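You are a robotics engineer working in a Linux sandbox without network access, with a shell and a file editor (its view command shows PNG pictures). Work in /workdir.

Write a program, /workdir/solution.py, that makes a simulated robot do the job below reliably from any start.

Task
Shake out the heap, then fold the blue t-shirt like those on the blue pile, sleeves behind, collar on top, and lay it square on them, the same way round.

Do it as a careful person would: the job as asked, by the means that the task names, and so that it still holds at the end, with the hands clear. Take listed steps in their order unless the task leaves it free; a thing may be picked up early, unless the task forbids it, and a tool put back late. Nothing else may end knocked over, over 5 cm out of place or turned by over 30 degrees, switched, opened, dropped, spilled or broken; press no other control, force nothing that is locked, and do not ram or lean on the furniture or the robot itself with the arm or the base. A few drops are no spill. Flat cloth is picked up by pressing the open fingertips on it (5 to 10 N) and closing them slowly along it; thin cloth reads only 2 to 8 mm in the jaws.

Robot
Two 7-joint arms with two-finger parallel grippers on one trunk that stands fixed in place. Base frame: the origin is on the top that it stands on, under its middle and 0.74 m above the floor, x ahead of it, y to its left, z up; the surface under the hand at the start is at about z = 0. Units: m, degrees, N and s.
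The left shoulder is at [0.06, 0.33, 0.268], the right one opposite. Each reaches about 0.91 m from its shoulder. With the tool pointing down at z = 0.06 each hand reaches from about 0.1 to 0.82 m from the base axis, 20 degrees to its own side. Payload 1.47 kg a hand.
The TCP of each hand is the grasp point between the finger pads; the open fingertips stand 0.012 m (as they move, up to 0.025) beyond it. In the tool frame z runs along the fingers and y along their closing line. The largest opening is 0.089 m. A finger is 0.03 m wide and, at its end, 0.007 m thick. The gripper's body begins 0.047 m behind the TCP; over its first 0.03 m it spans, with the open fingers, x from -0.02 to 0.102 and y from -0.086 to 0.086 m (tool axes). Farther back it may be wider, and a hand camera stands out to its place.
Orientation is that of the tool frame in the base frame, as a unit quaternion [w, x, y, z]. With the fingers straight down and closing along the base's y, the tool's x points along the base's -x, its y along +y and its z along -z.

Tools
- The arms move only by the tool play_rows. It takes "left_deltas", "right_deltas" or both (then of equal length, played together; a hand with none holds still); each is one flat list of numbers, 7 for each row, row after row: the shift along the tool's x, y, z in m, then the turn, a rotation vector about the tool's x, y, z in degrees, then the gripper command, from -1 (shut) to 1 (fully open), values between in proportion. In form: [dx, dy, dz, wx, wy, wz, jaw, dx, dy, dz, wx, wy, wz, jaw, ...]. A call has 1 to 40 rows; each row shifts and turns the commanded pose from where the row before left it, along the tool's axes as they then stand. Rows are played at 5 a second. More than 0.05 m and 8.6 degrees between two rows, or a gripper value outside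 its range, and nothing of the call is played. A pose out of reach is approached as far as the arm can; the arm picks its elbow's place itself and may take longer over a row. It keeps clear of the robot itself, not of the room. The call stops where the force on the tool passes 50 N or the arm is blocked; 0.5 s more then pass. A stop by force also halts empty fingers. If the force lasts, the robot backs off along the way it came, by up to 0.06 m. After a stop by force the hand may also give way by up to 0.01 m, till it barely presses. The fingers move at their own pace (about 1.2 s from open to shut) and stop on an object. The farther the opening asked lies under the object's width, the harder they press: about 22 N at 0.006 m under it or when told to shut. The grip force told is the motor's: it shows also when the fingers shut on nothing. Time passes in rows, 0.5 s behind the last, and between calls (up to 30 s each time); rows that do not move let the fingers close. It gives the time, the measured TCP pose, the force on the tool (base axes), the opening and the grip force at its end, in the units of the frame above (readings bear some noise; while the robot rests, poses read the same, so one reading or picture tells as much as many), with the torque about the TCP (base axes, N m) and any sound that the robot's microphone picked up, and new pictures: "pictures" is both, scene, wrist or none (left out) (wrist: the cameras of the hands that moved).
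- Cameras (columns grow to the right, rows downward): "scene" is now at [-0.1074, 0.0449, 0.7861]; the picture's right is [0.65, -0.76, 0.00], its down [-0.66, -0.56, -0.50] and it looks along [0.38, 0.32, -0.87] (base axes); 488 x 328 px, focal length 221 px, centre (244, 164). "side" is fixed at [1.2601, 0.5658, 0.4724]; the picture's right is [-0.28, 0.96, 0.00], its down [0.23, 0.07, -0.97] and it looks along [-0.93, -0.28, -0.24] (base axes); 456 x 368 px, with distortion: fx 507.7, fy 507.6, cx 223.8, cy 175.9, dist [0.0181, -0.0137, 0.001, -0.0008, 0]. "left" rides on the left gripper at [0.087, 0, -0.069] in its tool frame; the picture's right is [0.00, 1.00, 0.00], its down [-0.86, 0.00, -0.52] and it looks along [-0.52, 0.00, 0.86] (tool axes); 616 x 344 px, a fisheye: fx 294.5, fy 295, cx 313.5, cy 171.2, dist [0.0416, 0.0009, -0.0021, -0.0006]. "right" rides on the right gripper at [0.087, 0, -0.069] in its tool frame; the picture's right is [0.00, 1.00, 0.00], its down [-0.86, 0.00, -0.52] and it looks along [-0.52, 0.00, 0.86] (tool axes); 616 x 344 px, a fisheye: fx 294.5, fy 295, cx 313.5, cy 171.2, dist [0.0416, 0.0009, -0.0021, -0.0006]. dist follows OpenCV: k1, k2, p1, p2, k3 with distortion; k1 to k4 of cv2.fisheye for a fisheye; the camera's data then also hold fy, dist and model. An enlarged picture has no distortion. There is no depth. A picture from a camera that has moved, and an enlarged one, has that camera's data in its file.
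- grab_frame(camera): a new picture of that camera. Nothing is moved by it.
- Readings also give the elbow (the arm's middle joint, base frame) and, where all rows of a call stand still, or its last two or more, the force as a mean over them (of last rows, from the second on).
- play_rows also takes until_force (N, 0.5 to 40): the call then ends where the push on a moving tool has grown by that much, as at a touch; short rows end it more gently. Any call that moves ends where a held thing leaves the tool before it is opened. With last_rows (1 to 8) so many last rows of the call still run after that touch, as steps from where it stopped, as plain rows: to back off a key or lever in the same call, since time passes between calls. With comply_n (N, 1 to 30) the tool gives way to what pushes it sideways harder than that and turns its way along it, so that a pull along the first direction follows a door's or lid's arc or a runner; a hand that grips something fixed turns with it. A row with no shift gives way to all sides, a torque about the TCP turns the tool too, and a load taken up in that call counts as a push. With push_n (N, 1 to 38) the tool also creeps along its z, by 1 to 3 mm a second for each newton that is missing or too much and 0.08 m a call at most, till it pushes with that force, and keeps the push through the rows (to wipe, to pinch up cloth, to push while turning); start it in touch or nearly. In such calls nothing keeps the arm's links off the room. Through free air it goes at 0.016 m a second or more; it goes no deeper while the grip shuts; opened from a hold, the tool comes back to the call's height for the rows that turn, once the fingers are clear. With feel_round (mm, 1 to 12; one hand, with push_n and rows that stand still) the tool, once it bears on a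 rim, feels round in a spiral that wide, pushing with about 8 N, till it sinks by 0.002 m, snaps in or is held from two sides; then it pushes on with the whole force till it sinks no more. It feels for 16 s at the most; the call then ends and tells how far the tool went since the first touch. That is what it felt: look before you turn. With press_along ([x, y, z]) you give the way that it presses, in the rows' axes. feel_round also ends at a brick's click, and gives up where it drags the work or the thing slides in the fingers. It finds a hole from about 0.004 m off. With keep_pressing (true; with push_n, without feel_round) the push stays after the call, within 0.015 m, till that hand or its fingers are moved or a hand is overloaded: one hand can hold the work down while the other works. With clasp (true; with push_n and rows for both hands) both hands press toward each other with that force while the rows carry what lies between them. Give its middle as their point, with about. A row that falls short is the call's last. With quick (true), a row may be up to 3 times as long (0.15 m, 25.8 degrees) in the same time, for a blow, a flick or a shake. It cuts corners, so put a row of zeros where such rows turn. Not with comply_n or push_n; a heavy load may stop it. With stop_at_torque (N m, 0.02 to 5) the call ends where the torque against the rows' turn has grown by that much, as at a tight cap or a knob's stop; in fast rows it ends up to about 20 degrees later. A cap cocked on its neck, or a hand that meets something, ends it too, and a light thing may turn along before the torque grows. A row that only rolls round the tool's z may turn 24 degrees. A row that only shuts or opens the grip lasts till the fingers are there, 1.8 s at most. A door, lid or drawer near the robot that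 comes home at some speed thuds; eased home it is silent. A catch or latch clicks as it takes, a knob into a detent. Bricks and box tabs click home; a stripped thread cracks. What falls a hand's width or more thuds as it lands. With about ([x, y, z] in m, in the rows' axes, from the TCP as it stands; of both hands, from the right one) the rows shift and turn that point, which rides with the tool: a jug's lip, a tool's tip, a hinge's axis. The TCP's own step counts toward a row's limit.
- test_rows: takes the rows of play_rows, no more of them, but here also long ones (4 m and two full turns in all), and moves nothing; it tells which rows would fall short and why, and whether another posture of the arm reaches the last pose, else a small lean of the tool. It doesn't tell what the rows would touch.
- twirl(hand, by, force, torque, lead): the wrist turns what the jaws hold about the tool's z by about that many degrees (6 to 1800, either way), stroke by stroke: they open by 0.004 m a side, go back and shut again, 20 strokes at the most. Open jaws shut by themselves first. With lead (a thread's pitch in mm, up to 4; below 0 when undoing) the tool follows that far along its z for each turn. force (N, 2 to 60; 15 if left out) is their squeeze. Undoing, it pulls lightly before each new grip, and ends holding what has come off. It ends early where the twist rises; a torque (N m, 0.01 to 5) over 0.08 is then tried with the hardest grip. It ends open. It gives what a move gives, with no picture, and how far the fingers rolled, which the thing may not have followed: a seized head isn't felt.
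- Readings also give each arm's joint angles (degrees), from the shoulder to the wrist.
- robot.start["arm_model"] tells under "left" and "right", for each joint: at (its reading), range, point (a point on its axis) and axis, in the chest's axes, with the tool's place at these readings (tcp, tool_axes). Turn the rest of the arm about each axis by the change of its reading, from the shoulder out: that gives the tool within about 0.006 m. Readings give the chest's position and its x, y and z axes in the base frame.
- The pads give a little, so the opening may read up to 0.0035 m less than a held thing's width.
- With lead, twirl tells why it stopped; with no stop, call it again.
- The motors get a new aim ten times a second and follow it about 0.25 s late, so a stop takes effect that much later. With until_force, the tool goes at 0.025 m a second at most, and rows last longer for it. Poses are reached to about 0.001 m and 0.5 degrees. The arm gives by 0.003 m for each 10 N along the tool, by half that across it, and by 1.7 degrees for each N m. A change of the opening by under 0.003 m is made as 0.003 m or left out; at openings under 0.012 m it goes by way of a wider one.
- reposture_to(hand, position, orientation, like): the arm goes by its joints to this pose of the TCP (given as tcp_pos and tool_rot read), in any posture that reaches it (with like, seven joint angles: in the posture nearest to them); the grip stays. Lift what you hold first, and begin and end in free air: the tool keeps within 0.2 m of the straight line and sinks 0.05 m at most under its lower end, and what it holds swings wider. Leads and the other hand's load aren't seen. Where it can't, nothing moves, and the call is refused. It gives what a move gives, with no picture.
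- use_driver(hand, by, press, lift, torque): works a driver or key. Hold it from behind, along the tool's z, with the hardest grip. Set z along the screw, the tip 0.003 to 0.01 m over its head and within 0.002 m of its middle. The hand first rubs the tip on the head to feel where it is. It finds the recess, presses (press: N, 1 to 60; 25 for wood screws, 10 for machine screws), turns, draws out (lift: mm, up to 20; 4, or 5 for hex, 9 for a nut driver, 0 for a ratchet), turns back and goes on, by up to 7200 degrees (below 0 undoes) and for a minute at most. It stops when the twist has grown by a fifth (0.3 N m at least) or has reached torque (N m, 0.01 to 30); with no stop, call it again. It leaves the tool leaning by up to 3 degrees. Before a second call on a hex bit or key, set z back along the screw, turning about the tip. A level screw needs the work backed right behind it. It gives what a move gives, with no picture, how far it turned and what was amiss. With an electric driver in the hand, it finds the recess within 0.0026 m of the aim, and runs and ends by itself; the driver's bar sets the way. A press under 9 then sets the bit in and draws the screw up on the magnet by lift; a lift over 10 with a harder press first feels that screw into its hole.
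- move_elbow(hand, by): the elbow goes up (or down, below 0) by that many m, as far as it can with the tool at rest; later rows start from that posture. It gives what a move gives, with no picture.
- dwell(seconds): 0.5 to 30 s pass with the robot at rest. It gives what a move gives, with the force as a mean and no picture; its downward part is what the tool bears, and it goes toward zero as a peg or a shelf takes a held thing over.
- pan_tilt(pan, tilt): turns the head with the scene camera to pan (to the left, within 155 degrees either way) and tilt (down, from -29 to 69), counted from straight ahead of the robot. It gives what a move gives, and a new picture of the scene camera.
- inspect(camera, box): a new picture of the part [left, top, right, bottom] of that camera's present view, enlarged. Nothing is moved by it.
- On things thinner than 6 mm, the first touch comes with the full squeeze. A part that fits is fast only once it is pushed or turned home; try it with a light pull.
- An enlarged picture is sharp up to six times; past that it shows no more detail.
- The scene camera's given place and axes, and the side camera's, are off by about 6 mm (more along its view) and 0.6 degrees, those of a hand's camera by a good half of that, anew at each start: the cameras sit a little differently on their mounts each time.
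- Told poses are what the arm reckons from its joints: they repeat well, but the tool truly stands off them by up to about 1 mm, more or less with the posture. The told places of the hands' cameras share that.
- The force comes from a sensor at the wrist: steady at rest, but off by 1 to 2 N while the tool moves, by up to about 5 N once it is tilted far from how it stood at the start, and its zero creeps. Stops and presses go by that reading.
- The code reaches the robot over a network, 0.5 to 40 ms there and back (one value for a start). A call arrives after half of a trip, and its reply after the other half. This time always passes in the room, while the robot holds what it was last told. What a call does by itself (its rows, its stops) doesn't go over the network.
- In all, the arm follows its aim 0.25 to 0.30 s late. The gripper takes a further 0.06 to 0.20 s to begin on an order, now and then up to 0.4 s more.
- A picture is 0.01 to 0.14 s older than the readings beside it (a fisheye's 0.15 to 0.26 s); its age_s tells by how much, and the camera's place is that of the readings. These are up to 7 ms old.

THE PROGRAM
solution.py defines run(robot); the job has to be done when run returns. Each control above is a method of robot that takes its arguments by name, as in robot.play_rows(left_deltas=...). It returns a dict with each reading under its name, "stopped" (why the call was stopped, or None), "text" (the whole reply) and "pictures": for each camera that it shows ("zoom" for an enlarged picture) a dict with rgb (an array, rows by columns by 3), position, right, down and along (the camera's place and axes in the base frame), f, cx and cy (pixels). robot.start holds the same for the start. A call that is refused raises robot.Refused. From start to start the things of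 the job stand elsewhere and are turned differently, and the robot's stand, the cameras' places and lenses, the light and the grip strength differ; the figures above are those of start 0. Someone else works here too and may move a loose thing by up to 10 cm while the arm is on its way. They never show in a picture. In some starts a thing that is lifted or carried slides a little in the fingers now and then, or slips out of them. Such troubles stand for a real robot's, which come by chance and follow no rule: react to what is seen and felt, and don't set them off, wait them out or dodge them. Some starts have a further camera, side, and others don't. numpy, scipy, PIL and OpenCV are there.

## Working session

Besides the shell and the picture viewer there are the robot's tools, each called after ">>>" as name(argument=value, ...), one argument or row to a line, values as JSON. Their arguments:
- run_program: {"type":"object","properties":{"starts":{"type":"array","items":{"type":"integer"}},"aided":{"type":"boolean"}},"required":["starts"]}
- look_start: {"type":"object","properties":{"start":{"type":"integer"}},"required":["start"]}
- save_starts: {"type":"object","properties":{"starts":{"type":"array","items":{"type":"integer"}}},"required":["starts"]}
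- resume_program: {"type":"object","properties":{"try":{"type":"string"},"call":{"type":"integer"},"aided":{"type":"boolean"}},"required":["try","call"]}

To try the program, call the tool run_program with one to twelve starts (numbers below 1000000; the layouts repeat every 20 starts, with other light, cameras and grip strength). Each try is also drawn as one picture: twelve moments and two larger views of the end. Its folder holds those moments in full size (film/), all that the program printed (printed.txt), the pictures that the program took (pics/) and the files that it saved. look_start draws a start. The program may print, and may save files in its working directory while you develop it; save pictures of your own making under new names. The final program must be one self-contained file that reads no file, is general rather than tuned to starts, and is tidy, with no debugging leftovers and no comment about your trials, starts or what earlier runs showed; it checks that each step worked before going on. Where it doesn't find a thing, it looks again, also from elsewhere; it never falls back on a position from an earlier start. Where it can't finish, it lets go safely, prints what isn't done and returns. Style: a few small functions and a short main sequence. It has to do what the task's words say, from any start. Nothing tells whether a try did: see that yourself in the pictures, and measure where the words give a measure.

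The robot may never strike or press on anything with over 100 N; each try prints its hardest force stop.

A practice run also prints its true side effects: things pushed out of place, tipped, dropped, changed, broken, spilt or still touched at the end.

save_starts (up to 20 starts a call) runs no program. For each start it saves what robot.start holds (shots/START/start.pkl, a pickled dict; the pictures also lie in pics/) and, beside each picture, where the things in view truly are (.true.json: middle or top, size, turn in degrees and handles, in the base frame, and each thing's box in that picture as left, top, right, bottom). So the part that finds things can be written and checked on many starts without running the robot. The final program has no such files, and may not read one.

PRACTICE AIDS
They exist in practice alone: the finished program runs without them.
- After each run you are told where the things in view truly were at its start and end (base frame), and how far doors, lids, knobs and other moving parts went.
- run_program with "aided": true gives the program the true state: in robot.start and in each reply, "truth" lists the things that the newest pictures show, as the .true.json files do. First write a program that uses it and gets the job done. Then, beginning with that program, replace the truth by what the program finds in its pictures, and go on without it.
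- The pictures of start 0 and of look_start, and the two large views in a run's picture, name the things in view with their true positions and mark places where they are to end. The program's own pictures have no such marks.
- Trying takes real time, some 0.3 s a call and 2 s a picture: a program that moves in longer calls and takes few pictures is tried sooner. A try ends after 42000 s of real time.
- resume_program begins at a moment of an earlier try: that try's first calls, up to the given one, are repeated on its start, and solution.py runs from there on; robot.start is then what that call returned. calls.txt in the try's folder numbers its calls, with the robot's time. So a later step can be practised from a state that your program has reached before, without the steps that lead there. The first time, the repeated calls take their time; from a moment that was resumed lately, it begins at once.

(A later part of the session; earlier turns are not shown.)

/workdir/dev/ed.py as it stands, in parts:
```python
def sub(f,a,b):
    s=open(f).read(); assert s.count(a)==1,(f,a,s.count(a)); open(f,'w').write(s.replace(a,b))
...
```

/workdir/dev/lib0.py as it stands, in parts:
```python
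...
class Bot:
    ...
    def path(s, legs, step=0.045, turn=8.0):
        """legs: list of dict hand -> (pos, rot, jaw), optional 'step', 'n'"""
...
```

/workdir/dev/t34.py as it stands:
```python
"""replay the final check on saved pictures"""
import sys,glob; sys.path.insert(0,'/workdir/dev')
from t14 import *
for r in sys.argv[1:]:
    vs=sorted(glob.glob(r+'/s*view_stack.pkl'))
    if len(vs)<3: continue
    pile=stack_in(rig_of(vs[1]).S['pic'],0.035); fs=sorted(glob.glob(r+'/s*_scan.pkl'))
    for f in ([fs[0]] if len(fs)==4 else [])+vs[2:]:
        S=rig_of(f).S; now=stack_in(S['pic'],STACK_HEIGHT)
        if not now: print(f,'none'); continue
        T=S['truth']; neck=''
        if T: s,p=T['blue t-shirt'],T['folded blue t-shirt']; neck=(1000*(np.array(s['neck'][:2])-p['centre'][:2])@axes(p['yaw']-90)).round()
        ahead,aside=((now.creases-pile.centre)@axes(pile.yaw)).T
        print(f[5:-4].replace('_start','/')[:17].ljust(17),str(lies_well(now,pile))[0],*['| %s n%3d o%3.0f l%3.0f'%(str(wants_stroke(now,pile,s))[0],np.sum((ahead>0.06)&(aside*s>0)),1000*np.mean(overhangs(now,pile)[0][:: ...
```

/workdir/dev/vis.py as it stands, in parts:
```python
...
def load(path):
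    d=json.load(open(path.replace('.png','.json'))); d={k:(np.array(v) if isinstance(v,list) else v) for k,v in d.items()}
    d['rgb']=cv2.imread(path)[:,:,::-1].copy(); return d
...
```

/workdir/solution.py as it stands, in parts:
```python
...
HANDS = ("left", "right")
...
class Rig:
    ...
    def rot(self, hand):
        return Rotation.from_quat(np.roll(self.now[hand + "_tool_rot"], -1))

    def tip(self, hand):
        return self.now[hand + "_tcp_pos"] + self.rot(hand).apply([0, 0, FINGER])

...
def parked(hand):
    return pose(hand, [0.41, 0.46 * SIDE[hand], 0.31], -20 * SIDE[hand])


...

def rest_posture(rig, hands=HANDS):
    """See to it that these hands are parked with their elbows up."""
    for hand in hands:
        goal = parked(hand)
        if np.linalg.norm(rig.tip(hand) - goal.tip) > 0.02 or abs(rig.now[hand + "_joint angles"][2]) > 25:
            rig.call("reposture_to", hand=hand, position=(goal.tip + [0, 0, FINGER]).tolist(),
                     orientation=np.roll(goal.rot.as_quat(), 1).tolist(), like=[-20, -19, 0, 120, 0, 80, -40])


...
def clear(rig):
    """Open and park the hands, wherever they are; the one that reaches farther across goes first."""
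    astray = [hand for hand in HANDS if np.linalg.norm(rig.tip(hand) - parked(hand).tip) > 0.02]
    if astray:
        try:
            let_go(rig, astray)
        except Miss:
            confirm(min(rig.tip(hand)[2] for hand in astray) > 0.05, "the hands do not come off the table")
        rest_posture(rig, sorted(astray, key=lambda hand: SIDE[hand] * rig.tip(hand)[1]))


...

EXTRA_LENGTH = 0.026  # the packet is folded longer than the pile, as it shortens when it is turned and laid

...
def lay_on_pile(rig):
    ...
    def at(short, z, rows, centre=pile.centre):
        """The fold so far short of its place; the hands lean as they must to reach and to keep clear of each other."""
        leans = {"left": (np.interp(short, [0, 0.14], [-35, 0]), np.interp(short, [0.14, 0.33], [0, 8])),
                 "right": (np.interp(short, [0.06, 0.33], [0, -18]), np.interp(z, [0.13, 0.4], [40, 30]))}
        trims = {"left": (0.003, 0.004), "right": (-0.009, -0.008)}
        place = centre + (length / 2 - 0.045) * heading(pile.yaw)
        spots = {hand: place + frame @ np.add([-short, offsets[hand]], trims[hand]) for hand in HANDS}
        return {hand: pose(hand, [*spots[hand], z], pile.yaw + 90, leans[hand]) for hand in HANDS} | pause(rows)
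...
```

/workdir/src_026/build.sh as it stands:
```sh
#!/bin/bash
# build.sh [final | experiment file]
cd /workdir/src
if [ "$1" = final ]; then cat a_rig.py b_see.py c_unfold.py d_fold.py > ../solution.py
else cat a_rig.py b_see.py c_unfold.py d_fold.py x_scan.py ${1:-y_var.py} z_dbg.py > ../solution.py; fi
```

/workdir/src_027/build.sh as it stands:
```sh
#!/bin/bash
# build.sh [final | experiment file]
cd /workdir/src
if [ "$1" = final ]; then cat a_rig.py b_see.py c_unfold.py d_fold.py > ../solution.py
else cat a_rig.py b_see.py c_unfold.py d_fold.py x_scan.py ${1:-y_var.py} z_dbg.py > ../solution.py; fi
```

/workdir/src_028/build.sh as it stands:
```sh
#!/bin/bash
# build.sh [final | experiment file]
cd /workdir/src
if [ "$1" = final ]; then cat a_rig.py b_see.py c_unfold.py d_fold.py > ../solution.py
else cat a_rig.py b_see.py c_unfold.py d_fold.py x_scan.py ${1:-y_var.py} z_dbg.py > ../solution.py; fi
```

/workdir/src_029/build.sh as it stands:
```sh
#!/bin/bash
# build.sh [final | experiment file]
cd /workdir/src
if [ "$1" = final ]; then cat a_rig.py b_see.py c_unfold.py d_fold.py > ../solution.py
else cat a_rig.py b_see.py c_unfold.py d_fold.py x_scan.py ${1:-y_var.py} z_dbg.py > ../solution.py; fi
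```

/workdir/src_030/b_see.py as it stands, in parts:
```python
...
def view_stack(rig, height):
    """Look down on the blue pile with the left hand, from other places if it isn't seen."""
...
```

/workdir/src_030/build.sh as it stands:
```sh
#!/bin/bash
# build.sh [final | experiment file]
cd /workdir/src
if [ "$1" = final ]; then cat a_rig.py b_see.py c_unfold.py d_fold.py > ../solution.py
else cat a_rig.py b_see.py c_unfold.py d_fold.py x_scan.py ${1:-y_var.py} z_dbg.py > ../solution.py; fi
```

```bash
cd /workdir; cat runs/030_start448/log.txt | cut -c1-260 | head -70; cat runs/030_start448/printed.txt | head
```

```text
  reposture right 2.700
  TEXT time: 6.2 left_tcp_pos: [0.4274, 0.2749, 0.2622] left_tool_rot: [-0.318, -0.416, 0.744, -0.415] left_force: [0.4, 0.2, 0.1] left_torque: [-0.03, 0.03, -0.05] left_grip_width: 0.0 left_grasp_force: 21.9 left_joint angles: [-129.5, -68.5, 73.4, 120.6, 79.
  STOP calibrate an arm falls short of its way left [0.424,0.253,0.251] [-130, -68, 73, 121, 80, 154, 175] right [0.432,-0.22,0.243] [13, -28, -29, 157, 69, 60, -116]
get_ready t=6.2 w=0.0,0.0 ->None
get_ready t=6.2 w=0.0,0.0 ->None
  reposture left 11.200
  reposture right 13.400
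  snap 1 calibrate t=16.4 neck [0.328, 0.186, 0.087] top 0.166
  snap 2 get_ready t=18.3 neck [0.328, 0.186, 0.087] top 0.166
far_edge t=18.3 w=0.0884,0.0884 ->0.599
  snap 3 view_stack t=19.7 neck [0.328, 0.186, 0.087] top 0.166
get_ready t=20.7 w=0.0888,0.0884 ->None
PILE [0.386,0.529] 0.599 0.351 0.280 [0.407,0.531] 181.613 [] [-0.005,0.002,0.006,0.014,0.0,-0.01]
get_ready t=20.7 w=0.0888,0.0884 ->None
  snap 4 search t=20.7 neck [0.328, 0.186, 0.087] top 0.166
  short pinch right 0.012 [0.292,0.147,0.0] [32, 33, 35, 113, -29, 41, 74]
  force 0.010 17.500
  force 0.016 26.900
  slow pinch 1 rows 2.300
pinch t=26.4 w=0.0884,0.0164 ->True
take_any t=26.4 w=0.0884,0.0164 ->right holding=(right)
  short carry right 0.020 [0.39,0.1,0.835] [10, -3, 42, 57, -8, 53, 9]
  snap 5 dangle t=32.9 neck [0.375, 0.147, 0.687] top 0.89
dangle t=32.9 w=0.0884,0.0092 ->0.291 hand=right other=left
dangle t=32.9 w=0.0884,0.0092 ->0.291 hand=right
  snap 6 find t=42.2 neck [0.326, -0.095, 0.013] top 0.095
  force 0.000 2.700
  force 0.003 7.000
  slow pinch 1 rows 2.600
pinch t=47.6 w=0.004,0.0596 ->True
  short carry left 0.008 [0.39,-0.1,0.835] [3, -4, 49, 56, -7, 53, 9]
  slow carry 10 rows 4.300
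  snap 7 dangle t=55.8 neck [0.392, -0.065, 0.505] top 0.856
dangle t=55.8 w=0.004,0.0596 ->0.722 hand=left other=right
dangle t=55.8 w=0.004,0.0596 ->0.722 hand=left
  snap 8 find t=59.6 neck [0.413, 0.346, 0.065] top 0.418
  force 0.003 6.500
  force 0.006 11.000
  slow pinch 1 rows 5.500
pinch t=68.1 w=0.004,0.0068 ->True
  snap 9 spread t=81.6 neck [0.425, 0.133, 0.482] top 0.796
spread t=81.6 w=0.004,0.0064 ->None span=0.476
  snap 10 find t=89.6 neck [0.369, 0.139, 0.002] top 0.152
  force 0.001 0.700
  force 0.003 5.000
  slow pinch 1 rows 2.800
pinch t=94.8 w=0.004,0.0044 ->True
swap_to_lowest t=94.8 w=0.004,0.0044 ->None span=0.677 y=-0.156 z=-0.361 hand=right other=left
swap_to_lowest t=94.8 w=0.004,0.0044 ->None
  snap 11 spread t=104.8 neck [0.415, -0.002, 0.627] top 0.792
spread t=104.8 w=0.004,0.0044 ->None span=0.622
  snap 12 trail t=112.4 neck [0.211, 0.002, 0.002] top 0.074
trail t=112.4 w=0.004,0.004 ->None span=0.657 depth=0.483 heights=[0.315,0.31] rest=(0.240,0.050) beyond=0.669 _=0
  snap 13 find t=118.2 neck [0.211, 0.002, 0.002] top 0.062
  force 0.000 1.600 0.000 0.600
  force 0.003 5.100 0.003 3.400
  slow pinch 1 rows 2.300
pinch t=123.9 w=0.0036,0.004 ->True
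swap_to_corners t=123.9 w=0.0036,0.004 ->None left=[0.191,-0.481] right=[-0.225,-0.477] tilt=0.002 depth=0.483
  snap 14 spread t=132.4 neck [0.429, -0.003, 0.099] top 0.786
spread t=132.4 w=0.0032,0.0036 ->None span=0.428
  snap 15 trail t=138.9 neck [0.555, -0.022, 0.002] top 0.321
trail t=138.9 w=0.0028,0.0036 ->None span=0.385 depth=0.657 heights=0.403 rest=(0.220,0.300) beyond=0.669 _=0
  snap 16 halve t=142.6 neck [0.555, -0.022, 0.002] top 0.06
halve t=148.9 w=0.0452,0.0448 ->None depth=0.657 more=0.027 fold=[0.192,-0.005] span=0.405 yaw=-2.291
  snap 17 fold_sides t=148.9 neck [0.555, -0.023, 0.002] top 0.032
ends_of t=148.9 w=0.0452,0.0448 ->([0.194,-0.013],[0.566,-0.019]) inside=[0.234,-0.011] fold=[0.194,-0.013]
  snap 18 find t=148.9 neck [0.555, -0.023, 0.002] top 0.032
  force 0.005 7.300
  force 0.006 7.700
Not done yet: an arm falls short of its way.
```

```bash
cd /workdir; python dev/story.py runs/030_* 2>&1 | cut -c1-400; python dev/t34.py runs/030_* 2>&1 | cut -c1-260; python dev/t44.py runs/030_* | cut -c1-260; python dev/t46.py runs/030_* | cut -c1-260
```

```text
441 DR.75 <7:H002 T203 .70> lowR <9:H002 T300 .49> lowL <11:T200 T301 .69> [d.51 n0] corners <14:H101 H001 .43> [d.68 n2] HALVE@165 more0.040 yaw-1.1 flipped(park left [-124,) flipped(carry left [-49,) flipped(let_go left [-49,) FOLD_S@210 TAKE_P@221 CHECK True ABORT _ 305 wall 3000.3
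443 DR.44 DL.65 <9:T316 H101 .66> lowL <11:T200 H101 .47> lowR <13:T200 T300 .68> [d.49 n0] corners <16:H102 H002 .40> [d.66 n0] HALVE@173 more0.040 yaw1.52 flipped(carry right [-45,) flipped(let_go right [-45,) flipped(park left [-124,) flipped(carry left [-35,) flipped(let_go left [-35,) FOLD_S@218 TAKE_P@230 CHECK False ABORT _ 325 wall 3124.4
444 short(carry right 0.019) DR.29 DL.75 <9:H102 T305 .70> lowR <11:H102 T200 .47> flipped(carry left [-42,) flipped(let_go left [-42,) ROUND <13:T202 H102 .39> lowR <15:T202 H107 .43> lowR <17:T202 T301 .57> [d.50 n0] corners <20:H102 H002 .42> [d.66 n0] flipped(carry left [-93,) flipped(let_go left [-93,) HALVE@244 more0.033 yaw-1.5 flipped(carry right [-51,) flipped(let_go right [-50,) flipped(
448 STOP(calibrate an arm) short(carry right 0.020) DR.29 DL.72 <9:T200 H002 .68> lowR <11:T200 T300 .66> [d.48 n0] corners <14:H101 H001 .41> [d.65 n0] HALVE@148 more0.027 yaw-2.2 flipped(carry right [-39,) flipped(let_go right [-40,) flipped(carry left [-43,) flipped(let_go left [-43,) FOLD_S@190 TAKE_P@200 CHECK True ABORT _ 282 wall 2825.2
450 DR.75 <7:H002 T202 .68> lowR <9:H002 T300 .46> lowL <11:T200 T300 .64> [d.51 n0] corners <14:H102 H002 .42> [d.65 n3] HALVE@161 more0.042 yaw-7.5 flipped(carry right [-40,) flipped(let_go right [-40,) flipped(park left [-124,) flipped(carry left [-50,) flipped(let_go left [-50,) flipped(let_go left [-35,) FOLD_S@204 TAKE_P@216 CHECK True ABORT _ 307 wall 2978.1
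455 short(carry right 0.021) DR.31 DL.68 <9:T200 H001 .69> lowR <11:T200 T301 .65> [d.47 n2] corners <16:H101 H002 .42> [d.64 n0] HALVE@151 more0.032 yaw-1.9 flipped(carry left [-48,) flipped(let_go left [-49,) FOLD_S@197 TAKE_P@220 CHECK True ABORT _ 305 wall 3161.6
030/441/s028_view F | T n276 o  4 l  2 | T n231 o  0 l  9 | turn  1.8 pw  0.3 [ 6. -4.] [-169.   -6.]
030/441/s029_view T | F n  0 o 15 l 11 | F n  9 o 11 l 10 | turn -0.3 pw  0.3 [11. -2.] [-169.   -6.]
030/441/s032_view T | F n  0 o 12 l  9 | F n  0 o 11 l  9 | turn  0.1 pw  0.3 [ 9. -4.] [-170.   -6.]
030/443/s028_view F | T n390 o -6 l-10 | T n382 o -5 l-13 | turn -0.9 pw  0.9 [-12. -15.] [-176.  -13.]
030/443/s029_view F | T n181 o -6 l -9 | T n 34 o  0 l -6 | turn  0.9 pw  0.9 [ -7. -20.] [-176.  -13.]
030/443/s030_view F | F n  0 o -1 l -7 | F n  0 o  1 l -3 | turn  1.1 pw  0.9 [ -5. -20.] [-176.  -13.]
030/443/s033_view F | F n  0 o  1 l -6 | F n  0 o -1 l -5 | turn  0.1 pw  0.9 [ -5. -22.] [-175.  -13.]
030/444/s032_view F | T n254 o -1 l-16 | T n174 o  1 l -1 | turn  4.2 pw  0.8 [-8.  7.] [-173.    8.]
030/444/s033_view T | F n  0 o  9 l-10 | T n 21 o 11 l  4 | turn  3.9 pw  0.8 [-3.  6.] [-173.    8.]
030/444/s034_view T | F n  0 o  8 l-12 | F n  0 o 14 l  9 | turn  6.0 pw  0.8 [-1.  2.] [-172.    7.]
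030/444/s037_view T | F n  0 o  9 l-10 | F n  0 o 11 l  6 | turn  4.5 pw  0.8 [-2.  2.] [-170.    8.]
030/448/s026_view F | T n289 o  6 l -3 | T n351 o  5 l -4 | turn -0.5 pw  0.6 [-4. -1.] [-168.   -5.]
030/448/s027_view F | F n  0 o 11 l -1 | F n218 o 13 l  4 | turn  1.5 pw  0.6 [ 1. -6.] [-168.   -5.]
030/448/s030_view T | F n  0 o  9 l -2 | F n  0 o 12 l -1 | turn  0.3 pw  0.6 [-2. -8.] [-167.   -4.]
030/450/s029_view F | T n304 o  0 l-14 | T n232 o -3 l -0 | turn  3.9 pw  0.3 [-7.  6.] [-170.   -0.]
030/450/s030_view T | T n 66 o 11 l -3 | F n  0 o  8 l  4 | turn  2.3 pw  0.3 [1. 9.] [-169.    4.]
030/450/s031_view T | F n  0 o 16 l -0 | F n  1 o  9 l  4 | turn  1.3 pw  0.3 [ 2. 12.] [-169.    4.]
030/450/s034_view T | F n  0 o 14 l -0 | F n  0 o 10 l  7 | turn  2.0 pw  0.3 [4. 8.] [-168.    3.]
030/455/s028_view F | F n 53 o 12 l  0 | T n199 o  2 l-16 | turn -4.6 pw  1.3 [ -8. -14.] [-173.   -8.]
030/455/s029_view T | F n  0 o 14 l  8 | F n 71 o 12 l  0 | turn -2.1 pw  1.3 [  4. -19.] [-173.   -8.]
030/455/s032_view T | F n  0 o 14 l  7 | T n 45 o  7 l -7 | turn -3.9 pw  1.3 [  0. -16.] [-171.   -9.]
030/441/s032_view neck  -170   -6 sh  -144  127 -136 -134 fold   191  119  187 -124 logo     9   -4  -0.2 pred    -4 pile     4    2   348  279
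030/443/s033_view neck  -175  -13 sh  -134  142 -156 -134 fold   181  131  173 -137 logo    -5  -20   0.7 pred   -23 pile     3   -0   350  279
030/444/s037_view neck  -170    8 sh  -162  117 -136 -150 fold   189  135  196 -110 logo    -3   10   4.2 pred    -4 pile     5    0   351  281
030/448/s030_view neck  -167   -4 sh  -138  140 -161 -101 fold   183  135  194 -122 logo    -1   -8  -0.2 pred    -7 pile     3    2   351  280
030/450/s034_view neck  -168    3 sh  -156  125 -142 -130 fold   187  142  194 -119 logo     4   11   2.2 pred     3 pile     8    8   349  278
030/455/s032_view neck  -171   -9 sh  -134  122 -159 -128 fold   187  130  185 -130 logo    -0  -22  -3.8 pred   -10 pile     4   -2   353  283
[ 0.51229087 -0.00360431 -0.00069743] 0.0026255791342041446
030/441   249 253 256 251 | 129 -122 | pile 270 275 286 287 all 290 | true 242 262 | over  -1   6
030/443   260 266 262 260 | 148 -112 | pile 283 298 313 305 all 321 | true 268 275 | over  20  10
030/444   246 254 244 238 | 116 -122 | pile 272 286 299 296 all 300 | true 245 267 | over  -4  15
030/448   258 262 254 244 | 141 -102 | pile 282 280 278 278 all 287 | true 257 242 | over  -3   1
030/450   263 263 253 247 | 134 -113 | pile 271 282 290 289 all 296 | true 260 255 | over  -1  11
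030/455   265 265 267 265 | 157 -108 | pile 294 294 300 284 all 304 | true 260 251 | over   5  11
[ 257.  261.  256.  251.  138. -113.  279.  286.  294.  290.  300.  256.
  259.    3.    9.] 
 [ 7.  5.  7.  9. 13.  7.  9.  8. 11.  9. 11.  9. 11.  8.  5.]
[0.32 0.57 0.45 0.59] [0.72490847 0.11589087]
```

```bash
cd /workdir; python dev/t22.py last runs/030_*; head -c 1500 runs/030_start448/calls.txt
```

```text
1 2.7 s reposture_to
2 3.9 s pan_tilt
3 6.2 s play_rows
4 11.2 s reposture_to
5 13.4 s reposture_to
6 14.4 s pan_tilt
7 16.4 s play_rows
8 16.4 s inspect
9 18.3 s play_rows
10 18.4 s inspect
11 19.7 s play_rows
12 19.7 s grab_frame
13 20.7 s play_rows
14 20.7 s inspect
15 24.1 s play_rows
16 26.4 s play_rows
17 29.5 s play_rows
18 32.9 s play_rows
19 32.9 s grab_frame
20 37.2 s play_rows
21 38.8 s play_rows
22 40.1 s play_rows
23 42.2 s play_rows
24 42.3 s inspect
25 45.0 s play_rows
26 47.6 s play_rows
27 51.5 s play_rows
28 55.8 s play_rows
29 55.8 s grab_frame
30 59.6 s play_rows
31 59.6 s inspect
32 62.6 s play_rows
33 68.1 s play_rows
34 71.6 s play_rows
35 78.1 s play_rows
36 79.7 s play_rows
37 81.6 s play_rows
38 81.6 s grab_frame
39 85.5 s play_rows
40 87.1 s play_rows
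41 88.2 s play_rows
42 89.6 s play_rows
43 89.6 s inspect
44 92.0 s play_rows
45 94.8 s play_rows
46 98.3 s play_rows
47 101.3 s play_rows
48 102.9 s play_rows
49 104.8 s play_rows
50 104.8 s grab_frame
51 110.4 s play_rows
52 112.4 s play_rows
53 112.4 s inspect
54 114.0 s play_rows
55 116.1 s play_rows
56 118.2 s play_rows
57 118.2 s inspect
58 121.6 s play_rows
59 123.9 s play_rows
60 127.4 s play_rows
61 129.1 s play_rows
62 129.8 s play_rows
63 132.4 s play_rows
64 132.5 s grab_frame
65 137.4 s play_rows
66 138.9 s play_rows
67 139.0 s inspect
68 142.6 s play_rows
69 142.6 s inspect
70 144.0 s play_rows
71 145.3 s play_rows
72 147.4 s play_rows
73 148.9 s play_rows
74 148.9 s inspect
75 149.0 s in
```

View /workdir/v/m.png

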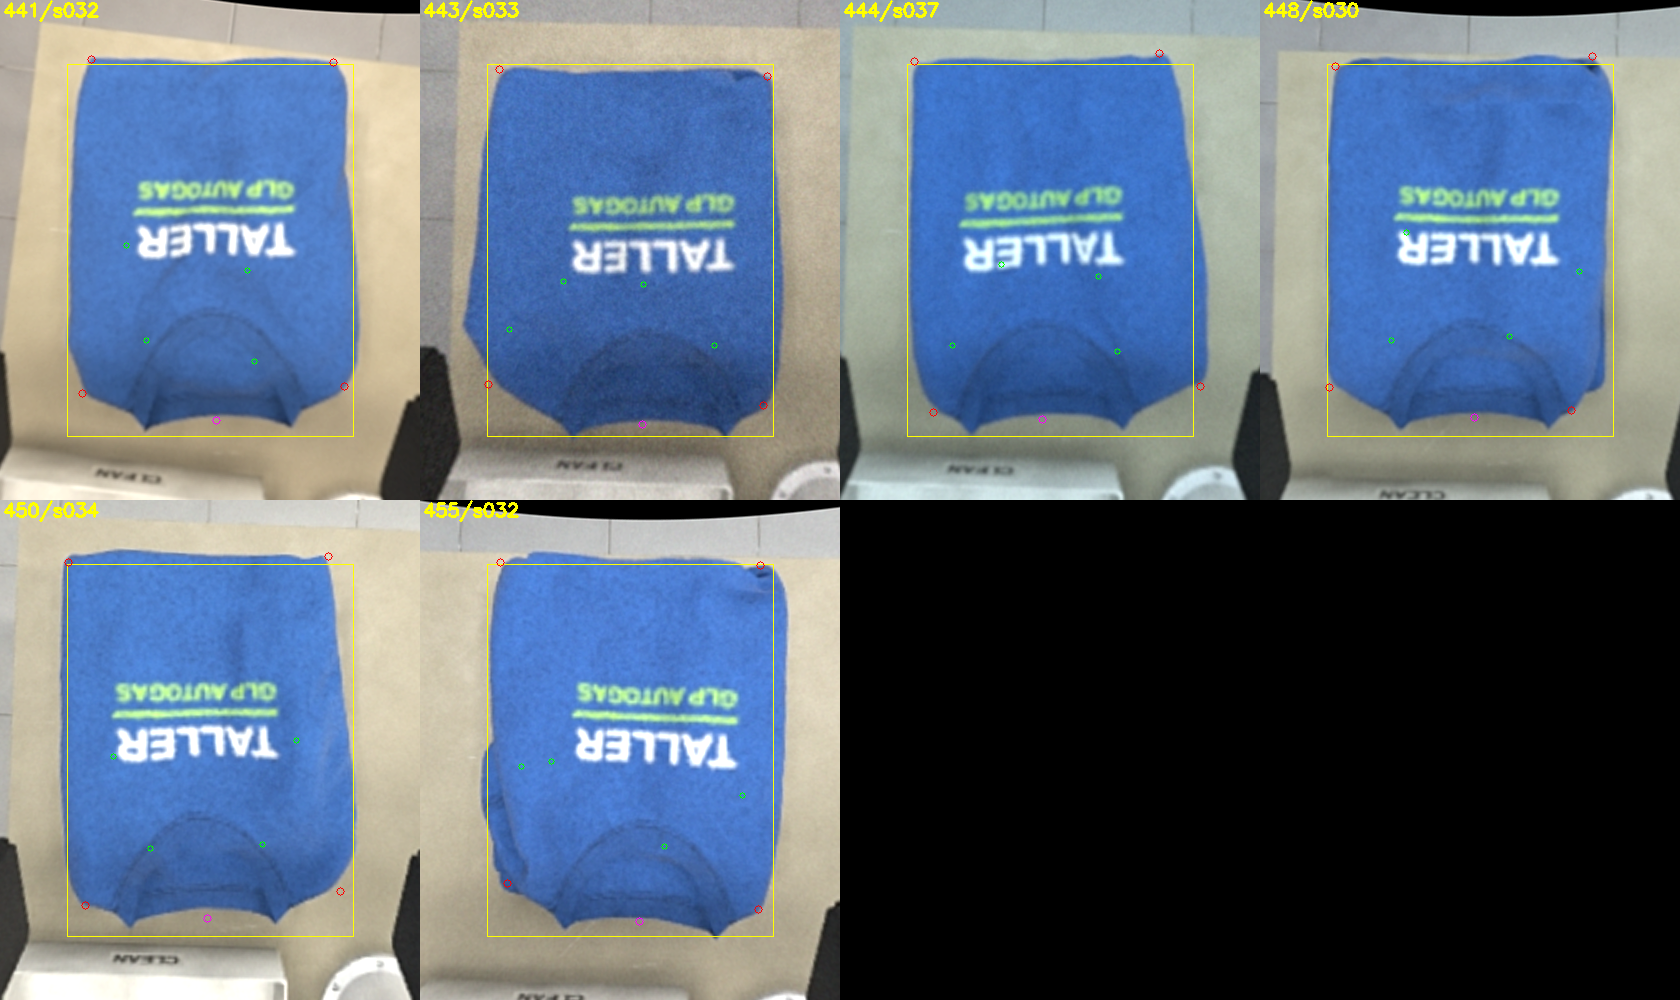

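```bash
cd /workdir; cat dev/ed.py; python - <<'E'
import pickle,glob
d=pickle.load(open(sorted(glob.glob('runs/030_start443/s*view_stack.pkl'))[-1],'rb'))
for k,v in d['truth'].items(): print(k,v)
E
ls runs/030_start443 | head -60; ls runs/030_start443/pics | tail; cat runs/030_start443/pics/$(ls runs/030_start443/pics | grep json | tail -1); nproc; free -g
```

```text
def sub(f,a,b):
    s=open(f).read(); assert s.count(a)==1,(f,a,s.count(a)); open(f,'w').write(s.replace(a,b))
def between(f,a,b,new):
    s=open(f).read(); i=s.index(a); j=s.index(b,i); open(f,'w').write(s[:i]+new+s[j:])
A,B,C,D=('/workdir/src/%s.py'%n for n in('a_rig','b_see','c_unfold','d_fold'))
blue t-shirt {'name': 'blue t-shirt', 'centre': [0.372, 0.547, 0.049], 'corners': [[0.212, 0.68, 0.039], [0.2, 0.404, 0.04], [0.529, 0.412, 0.054], [0.527, 0.68, 0.054]], 'top_z': 0.073, 'own_corners': [[0.259, 0.455, 0.051], [0.267, 0.661, 0.041], [0.317, 0.608, 0.04], [0.317, 0.528, 0.041]], 'lies_open': 0.31, 'neck': [0.177, 0.524, 0.041]}
folded blue t-shirt {'name': 'folded blue t-shirt', 'centre': [0.351, 0.543, 0.029], 'size': [0.286, 0.372, 0.02], 'yaw': 92.0, 'tilt': 0, 'foot_top_z': [0.02, 0.039]}
green shorts {'name': 'green shorts', 'centre': [0.395, -0.564, 0.04], 'corners': [[0.234, -0.696, 0.039], [0.51, -0.7, 0.04], [0.522, -0.416, 0.032], [0.338, -0.381, 0.031]], 'top_z': 0.055, 'own_corners': [[0.338, -0.381, 0.031], [0.323, -0.398, 0.042], [0.242, -0.512, 0.033], [0.243, -0.501, 0.043]], 'lies_open': 0.33, 'neck': [0.234, -0.692, 0.049]}
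folded green shorts {'name': 'folded green shorts', 'centre': [0.391, -0.535, 0.008], 'size': [0.317, 0.278, 0.016], 'yaw': 89.0, 'tilt': 0, 'foot_top_z': [-0.003, 0.018]}
laundry tub {'name': 'laundry tub', 'centre': [0.015, 0.585, 0.03], 'size': [0.29, 0.22, 0.06], 'yaw': 90.0, 'tilt': 0, 'foot_top_z': [0.0, 0.06]}
calls.txt
film
film.png
log.txt
pics
printed.txt
s001_calibrate.pkl
s002_get_ready.pkl
s003_view_stack.pkl
s004_search.pkl
s005_dangle.pkl
s006_find.pkl
s007_dangle.pkl
s008_find.pkl
s009_spread.pkl
s010_find.pkl
s011_spread.pkl
s012_find.pkl
s013_spread.pkl
s014_trail.pkl
s015_find.pkl
s016_spread.pkl
s017_trail.pkl
s018_halve.pkl
s019_fold_sides.pkl
s020_find.pkl
s021_find.pkl
s022_fold_sides.pkl
s023_find.pkl
s024_find.pkl
s025_view_stack.pkl
s026_find.pkl
s027_lay_on_pile.pkl
s028_view_stack.pkl
s029_view_stack.pkl
s030_view_stack.pkl
s031_scan.pkl
s032_scan.pkl
s033_view_stack.pkl
solution.py
160_left.json
160_left.png
163_left.json
163_left.png
174_zoom.json
174_zoom.png
176_zoom.json
176_zoom.png
178_left.json
178_left.png
{"position": [0.4133, 0.5191, 0.5206], "right": [0.0023, -1.0, -0.0027], "down": [-0.9874, -0.0026, 0.1582], "along": [-0.1582, 0.0023, -0.9874], "f": 294.5, "cx": 313.5, "cy": 171.2, "fy": 295.0, "dist": [0.0416, 0.0009, -0.0021, -0.0006], "model": "fisheye", "age_s": 0.215}2
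               total        used        free      shared  buff/cache   available
Mem:               3           0           3           0           0           3
Swap:              0           0           0
```

```bash
cd /workdir; python - <<'E'
import sys; sys.path.insert(0,'dev')
from ed import *
sub(A,'''def rest_posture(rig, hands=HANDS):
    """See to it that these hands are parked with their elbows up."""
    for hand in hands:
        goal = parked(hand)
        if np.linalg.norm(rig.tip(hand) - goal.tip) > 0.02 or abs(rig.now[hand + "_joint angles"][2]) > 25:
''','''def is_parked(rig, hand):
    goal = parked(hand)
    return np.linalg.norm(rig.tip(hand) - goal.tip) < 0.02 and (rig.rot(hand).inv() * goal.rot).magnitude() < 0.2


def rest_posture(rig, hands=HANDS):
    """See to it that these hands are parked with their elbows up."""
    for hand in hands:
        goal = parked(hand)
        if not is_parked(rig, hand) or abs(rig.now[hand + "_joint angles"][2]) > 25:
''')
sub(A,"astray = [hand for hand in HANDS if np.linalg.norm(rig.tip(hand) - parked(hand).tip) > 0.02]","astray = [hand for hand in HANDS if not is_parked(rig, hand)]")
sub(D,"EXTRA_LENGTH = 0.026","EXTRA_LENGTH = 0.023")
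sub(D,"(length / 2 - 0.045)","(length / 2 - 0.047)")
E
bash src/build.sh; SP=0.68 TOP=42/s011 timeout 500 python dev/t16.py "[0.36,0.52,2]" 2>&1 | tail -15; bash src/build.sh final; python -c "import ast;ast.parse(open('solution.py').read())"; wc -l solution.py
```

```text
wants_stroke t=196.6 w=0.089,0.0350000065 ->True side=-1 beyond=-0.015
wants_stroke t=205.0 w=0.089,0.0350000065 ->True side=1 beyond=-0.005
wants_stroke t=205.0 w=0.089,0.0350000065 ->True side=-1 beyond=-0.015
wants_stroke t=213.4 w=0.089,0.0350000065 ->True side=1 beyond=-0.005
wants_stroke t=213.4 w=0.089,0.0350000065 ->True side=-1 beyond=-0.015
wants_stroke t=221.8 w=0.089,0.0350000065 ->True side=1 beyond=-0.005
wants_stroke t=221.8 w=0.089,0.0350000065 ->True side=-1 beyond=-0.015
  slow stroke 212 rows 45.400
TOP _
lies_well t=278.7 w=0.089,0.0350000065 ->False fold=-0.004 left=-0.003 right=-0.006 sticking_out=0.015 off=([-0.003,-0.001],[-0.003,-0.002])
CHECK False
lies_well t=278.7 w=0.089,0.0350000065 ->None
ABORT _ 278.700
wall 19.666

964 solution.py
```

>>> run_program(
  starts=[500,501,502,503,504,505],
)

```text
start 500: the program ran to its end; ended at 310 s after 134 calls; force stops 0; side effects: none; picture: runs/031_start500/film.png
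truly, at the start (base frame, m): blue t-shirt middle [0.342, 0.198, 0.044], its own corners (two of the hem, then the upper outer ends) [[0.248, 0.19, 0.004], [0.352, 0.216, 0.002], [0.261, 0.073, 0.012], [0.273, 0.257, 0.001]], the middle of its top edge [0.451, 0.166, 0.005], 12% lying open; folded blue t-shirt middle [0.37, 0.521, 0.029], turned 89.0 degrees; folded blue t-shirt middle [0.364, 0.53, 0.009], turned 87.0 degrees
truly, at the end (base frame, m): blue t-shirt middle [0.383, 0.517, 0.05], its own corners (two of the hem, then the upper outer ends) [[0.232, 0.429, 0.05], [0.28, 0.583, 0.041], [0.343, 0.56, 0.04], [0.343, 0.454, 0.044]], the middle of its top edge [0.19, 0.518, 0.041], 30% lying open; folded blue t-shirt middle [0.37, 0.521, 0.029], turned 89.0 degrees; green shorts middle [0.395, -0.564, 0.04], its own corners (two of the hem, then the upper outer ends) [[0.338, -0.381, 0.031], [0.323, -0.398, 0.042], [0.242, -0.512, 0.033], [0.243, -0.501, 0.043]], the middle of its top edge [0.234, -0.692, 0.049], 33% lying open; folded green shorts middle [0.373, -0.549, 0.024], turned 91.0 degrees; folded blue t-shirt middle [0.364, 0.53, 0.009], turned 87.0 degrees; folded green shorts middle [0.391, -0.535, 0.008], turned 89.0 degrees

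start 501: the program ran to its end; ended at 1075 s after 493 calls; force stops 0; side effects: none; picture: runs/031_start501/film.png
truly, at the start (base frame, m): blue t-shirt middle [0.342, 0.198, 0.044], its own corners (two of the hem, then the upper outer ends) [[0.248, 0.19, 0.004], [0.352, 0.216, 0.002], [0.261, 0.073, 0.012], [0.273, 0.257, 0.001]], the middle of its top edge [0.451, 0.166, 0.005], 12% lying open; folded blue t-shirt middle [0.371, 0.526, 0.029], turned 97.0 degrees; folded blue t-shirt middle [0.366, 0.526, 0.009], turned 95.0 degrees
truly, at the end (base frame, m): blue t-shirt middle [0.393, 0.528, 0.05], its own corners (two of the hem, then the upper outer ends) [[0.264, 0.461, 0.041], [0.261, 0.569, 0.051], [0.353, 0.577, 0.04], [0.351, 0.405, 0.04]], the middle of its top edge [0.207, 0.499, 0.041], 29% lying open; green shorts middle [0.395, -0.564, 0.04], its own corners (two of the hem, then the upper outer ends) [[0.339, -0.381, 0.031], [0.323, -0.398, 0.042], [0.242, -0.512, 0.034], [0.243, -0.501, 0.043]], the middle of its top edge [0.234, -0.692, 0.049], 33% lying open; folded blue t-shirt middle [0.371, 0.526, 0.029], turned 97.0 degrees; folded green shorts middle [0.373, -0.549, 0.024], turned 91.0 degrees; folded blue t-shirt middle [0.366, 0.526, 0.009], turned 95.0 degrees; folded green shorts middle [0.391, -0.535, 0.008], turned 89.0 degrees
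Not done yet: the shirt does not lie like those on the pile.
Not done yet: the shirt slipped out of the fingers.
Not done yet: the shirt does not hang open by its hem.

start 502: the program ran to its end; ended at 327 s after 151 calls; force stops 0; side effects: none; picture: runs/031_start502/film.png
truly, at the start (base frame, m): blue t-shirt middle [0.358, 0.177, 0.054], its own corners (two of the hem, then the upper outer ends) [[0.44, 0.138, 0.002], [0.415, 0.155, 0.002], [0.446, 0.225, 0.026], [0.435, 0.218, 0.001]], the middle of its top edge [0.328, 0.186, 0.087], 10% lying open; folded blue t-shirt middle [0.353, 0.535, 0.029], turned 89.0 degrees; folded blue t-shirt middle [0.348, 0.545, 0.009], turned 86.0 degrees
truly, at the end (base frame, m): blue t-shirt middle [0.372, 0.536, 0.05], its own corners (two of the hem, then the upper outer ends) [[0.258, 0.494, 0.041], [0.272, 0.611, 0.049], [0.327, 0.612, 0.04], [0.327, 0.432, 0.04]], the middle of its top edge [0.164, 0.557, 0.04], 31% lying open; green shorts middle [0.395, -0.564, 0.04], its own corners (two of the hem, then the upper outer ends) [[0.338, -0.381, 0.031], [0.323, -0.398, 0.042], [0.242, -0.512, 0.033], [0.243, -0.501, 0.043]], the middle of its top edge [0.234, -0.692, 0.049], 33% lying open; folded blue t-shirt middle [0.353, 0.535, 0.029], turned 89.0 degrees; folded green shorts middle [0.373, -0.549, 0.024], turned 91.0 degrees; folded blue t-shirt middle [0.348, 0.545, 0.009], turned 86.0 degrees; folded green shorts middle [0.391, -0.535, 0.008], turned 89.0 degrees

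start 503: the program ran to its end; ended at 319 s after 136 calls; force stops 0; side effects: none; picture: runs/031_start503/film.png
truly, at the start (base frame, m): blue t-shirt middle [0.358, 0.153, 0.044], its own corners (two of the hem, then the upper outer ends) [[0.452, 0.16, 0.003], [0.348, 0.134, 0.002], [0.439, 0.278, 0.012], [0.427, 0.093, 0.001]], the middle of its top edge [0.249, 0.184, 0.005], 12% lying open; folded blue t-shirt middle [0.351, 0.543, 0.029], turned 92.0 degrees; folded blue t-shirt middle [0.345, 0.549, 0.009], turned 90.0 degrees
truly, at the end (base frame, m): blue t-shirt middle [0.375, 0.547, 0.05], its own corners (two of the hem, then the upper outer ends) [[0.254, 0.478, 0.046], [0.255, 0.626, 0.044], [0.329, 0.628, 0.04], [0.315, 0.457, 0.04]], the middle of its top edge [0.177, 0.538, 0.041], 30% lying open; green shorts middle [0.395, -0.564, 0.04], its own corners (two of the hem, then the upper outer ends) [[0.338, -0.381, 0.031], [0.323, -0.398, 0.042], [0.243, -0.512, 0.034], [0.243, -0.501, 0.043]], the middle of its top edge [0.235, -0.692, 0.049], 33% lying open; folded blue t-shirt middle [0.351, 0.543, 0.029], turned 92.0 degrees; folded green shorts middle [0.373, -0.549, 0.024], turned 91.0 degrees; folded blue t-shirt middle [0.345, 0.549, 0.009], turned 90.0 degrees; folded green shorts middle [0.391, -0.534, 0.008], turned 89.0 degrees

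start 504: the program ran to its end; ended at 749 s after 330 calls; force stops 0; side effects: none; picture: runs/031_start504/film.png
truly, at the start (base frame, m): blue t-shirt middle [0.358, 0.177, 0.054], its own corners (two of the hem, then the upper outer ends) [[0.44, 0.138, 0.002], [0.415, 0.155, 0.002], [0.446, 0.225, 0.026], [0.435, 0.218, 0.001]], the middle of its top edge [0.328, 0.186, 0.087], 10% lying open; folded blue t-shirt middle [0.36, 0.517, 0.029], turned 92.0 degrees; folded blue t-shirt middle [0.354, 0.523, 0.009], turned 90.0 degrees
truly, at the end (base frame, m): blue t-shirt middle [0.387, 0.516, 0.051], its own corners (two of the hem, then the upper outer ends) [[0.243, 0.471, 0.041], [0.264, 0.57, 0.042], [0.352, 0.603, 0.04], [0.325, 0.4, 0.04]], the middle of its top edge [0.193, 0.507, 0.041], 29% lying open; green shorts middle [0.395, -0.564, 0.04], its own corners (two of the hem, then the upper outer ends) [[0.338, -0.381, 0.031], [0.323, -0.398, 0.042], [0.242, -0.512, 0.034], [0.243, -0.501, 0.043]], the middle of its top edge [0.234, -0.692, 0.049], 33% lying open; folded blue t-shirt middle [0.36, 0.517, 0.029], turned 92.0 degrees; folded green shorts middle [0.373, -0.549, 0.024], turned 91.0 degrees; folded blue t-shirt middle [0.354, 0.523, 0.009], turned 90.0 degrees; folded green shorts middle [0.391, -0.535, 0.008], turned 89.0 degrees
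Not done yet: the shirt does not lie like those on the pile.

start 505: the program ran to its end; ended at 337 s after 148 calls; force stops 0; side effects: none; picture: runs/031_start505/film.png
truly, at the start (base frame, m): blue t-shirt middle [0.358, 0.152, 0.044], its own corners (two of the hem, then the upper outer ends) [[0.452, 0.16, 0.003], [0.348, 0.134, 0.002], [0.439, 0.278, 0.012], [0.427, 0.093, 0.001]], the middle of its top edge [0.249, 0.184, 0.005], 12% lying open; folded blue t-shirt middle [0.371, 0.505, 0.029], turned 90.0 degrees; folded blue t-shirt middle [0.365, 0.513, 0.009], turned 88.0 degrees
truly, at the end (base frame, m): blue t-shirt middle [0.397, 0.499, 0.051], its own corners (two of the hem, then the upper outer ends) [[0.265, 0.432, 0.043], [0.264, 0.588, 0.055], [0.371, 0.58, 0.04], [0.336, 0.47, 0.046]], the middle of its top edge [0.205, 0.502, 0.041], 29% lying open; folded blue t-shirt middle [0.371, 0.505, 0.029], turned 90.0 degrees; green shorts middle [0.395, -0.564, 0.04], its own corners (two of the hem, then the upper outer ends) [[0.338, -0.381, 0.031], [0.323, -0.398, 0.042], [0.242, -0.512, 0.033], [0.243, -0.501, 0.043]], the middle of its top edge [0.234, -0.692, 0.049], 33% lying open; folded green shorts middle [0.373, -0.549, 0.024], turned 91.0 degrees; folded blue t-shirt middle [0.365, 0.513, 0.009], turned 88.0 degrees; folded green shorts middle [0.391, -0.535, 0.008], turned 89.0 degrees
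```

```bash
cd /workdir; cp -r src src_031; cat dev/t22.py; ls runs/031_start501/pics | grep png | tr '\n' ' '; ls runs/031_start501 runs/031_start501/film; ls shots | tr '\n' ' '
```

```text
import sys,glob,pickle,cv2,numpy as np
sys.path.insert(0,'/workdir/dev'); from mont import mont; from t14 import project, axes
def view(f,z):
    d=pickle.load(open(f,'rb')); pic=d['pic']; t=d['truth']['folded blue t-shirt']; c=np.array(t['centre'][:2]); A=axes(t['yaw']-90); res=0.001
    U,V=np.meshgrid(np.arange(0.25,-0.25,-res),np.arange(0.21,-0.21,-res),indexing='ij')
    P=c+np.stack([U,V],-1)@A.T
    uv=project(pic,np.insert(P,2,z,axis=-1)).astype(np.float32)-0.5
    im=cv2.remap(np.ascontiguousarray(pic['rgb'][:,:,::-1]),uv[...,0],uv[...,1],cv2.INTER_CUBIC)
    im=np.clip(im.astype(float)*1.3,0,255).astype(np.uint8)
    px=lambda u,v:(int((0.21-v)/res),int((0.25-u)/res))
    cv2.rectangle(im,px(0.186,0.143),px(-0.186,-0.143),(0,255,255),1)
    s=d['truth'].get('blue t-shirt')
    if s and s['centre'][1]>0.4:
        for Q in s['corners']: cv2.circle(im,px(*((np.array(Q[:2])-c)@A)),4,(0,0,255),1)
        for Q in s['own_corners']: cv2.circle(im,px(*((np.array(Q[:2])-c)@A)),3,(0,255,0),1)
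        cv2.circle(im,px(*((np.array(s['neck'][:2])-c)@A)),4,(255,0,255),1)
    cv2.putText(im,f.split('start')[1][:8],(3,16),0,0.6,(0,255,255),2)
    return im
if __name__=='__main__':
    ims=[]
    for r in sys.argv[2:]:
        fs=sorted(glob.glob(r+'/s*view_stack.pkl'))
        if sys.argv[1]=='both': ims.append(view(fs[0],0.039))
        ims.append(view(fs[-1],0.055))
    mont(ims,'/workdir/v/m.png',min(len(ims),4 if sys.argv[1]!='both' else 6),420 if sys.argv[1]!='both' else 320)
000_left.png 000_right.png 000_scene.png 000_side.png 004_scene.png 006_zoom.png 008_zoom.png 011_left.png 013_zoom.png 020_scene.png 022_zoom.png 032_scene.png 038_zoom.png 048_scene.png 054_zoom.png 064_scene.png 068_zoom.png 074_zoom.png 083_scene.png 087_zoom.png 092_zoom.png 101_scene.png 104_zoom.png 110_zoom.png 118_scene.png 121_zoom.png 123_zoom.png 129_zoom.png 130_zoom.png 135_zoom.png 144_zoom.png 145_zoom.png 149_zoom.png 158_left.png 160_zoom.png 166_scene.png 176_left.png 180_left.png 190_left.png 197_scene.png 202_zoom.png 208_scene.png 210_zoom.png 218_scene.png 223_zoom.png 231_scene.png 234_zoom.png 236_zoom.png 238_zoom.png 242_zoom.png 250_scene.png 253_zoom.png 258_zoom.png 266_scene.png 269_zoom.png 274_zoom.png 283_scene.png 285_zoom.png 292_scene.png 298_zoom.png 306_scene.png 312_zoom.png 320_scene.png 323_zoom.png 328_zoom.png 335_scene.png 338_zoom.png 342_zoom.png 349_scene.png 354_zoom.png 362_scene.png 367_zoom.png 374_scene.png 380_zoom.png 387_scene.png 393_zoom.png 400_scene.png 405_zoom.png 412_zoom.png 417_scene.png 419_zoom.png 426_scene.png 431_zoom.png 438_scene.png 441_zoom.png 443_zoom.png 445_zoom.png 447_zoom.png 451_zoom.png 458_scene.png 461_zoom.png 463_zoom.png 465_zoom.png 467_zoom.png 469_zoom.png 474_zoom.png 475_zoom.png 479_zoom.png 486_zoom.png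 487_zoom.png 492_zoom.png 501_left.png 503_zoom.png 508_scene.png 517_left.png 520_left.png 523_left.png 526_left.png 535_left.png runs/031_start501:
calls.txt
film
film.png
pics
printed.txt
solution.py

runs/031_start501/film:
00_0s.png
01_40s.png
02_107s.png
03_163s.png
04_296s.png
05_407s.png
06_495s.png
07_585s.png
08_699s.png
09_818s.png
10_981s.png
11_1075s.png
0 1 10 11 12 13 14 15 16 17 18 19 2 20 21 3 30 32 4 5 6 7 8 9 
```

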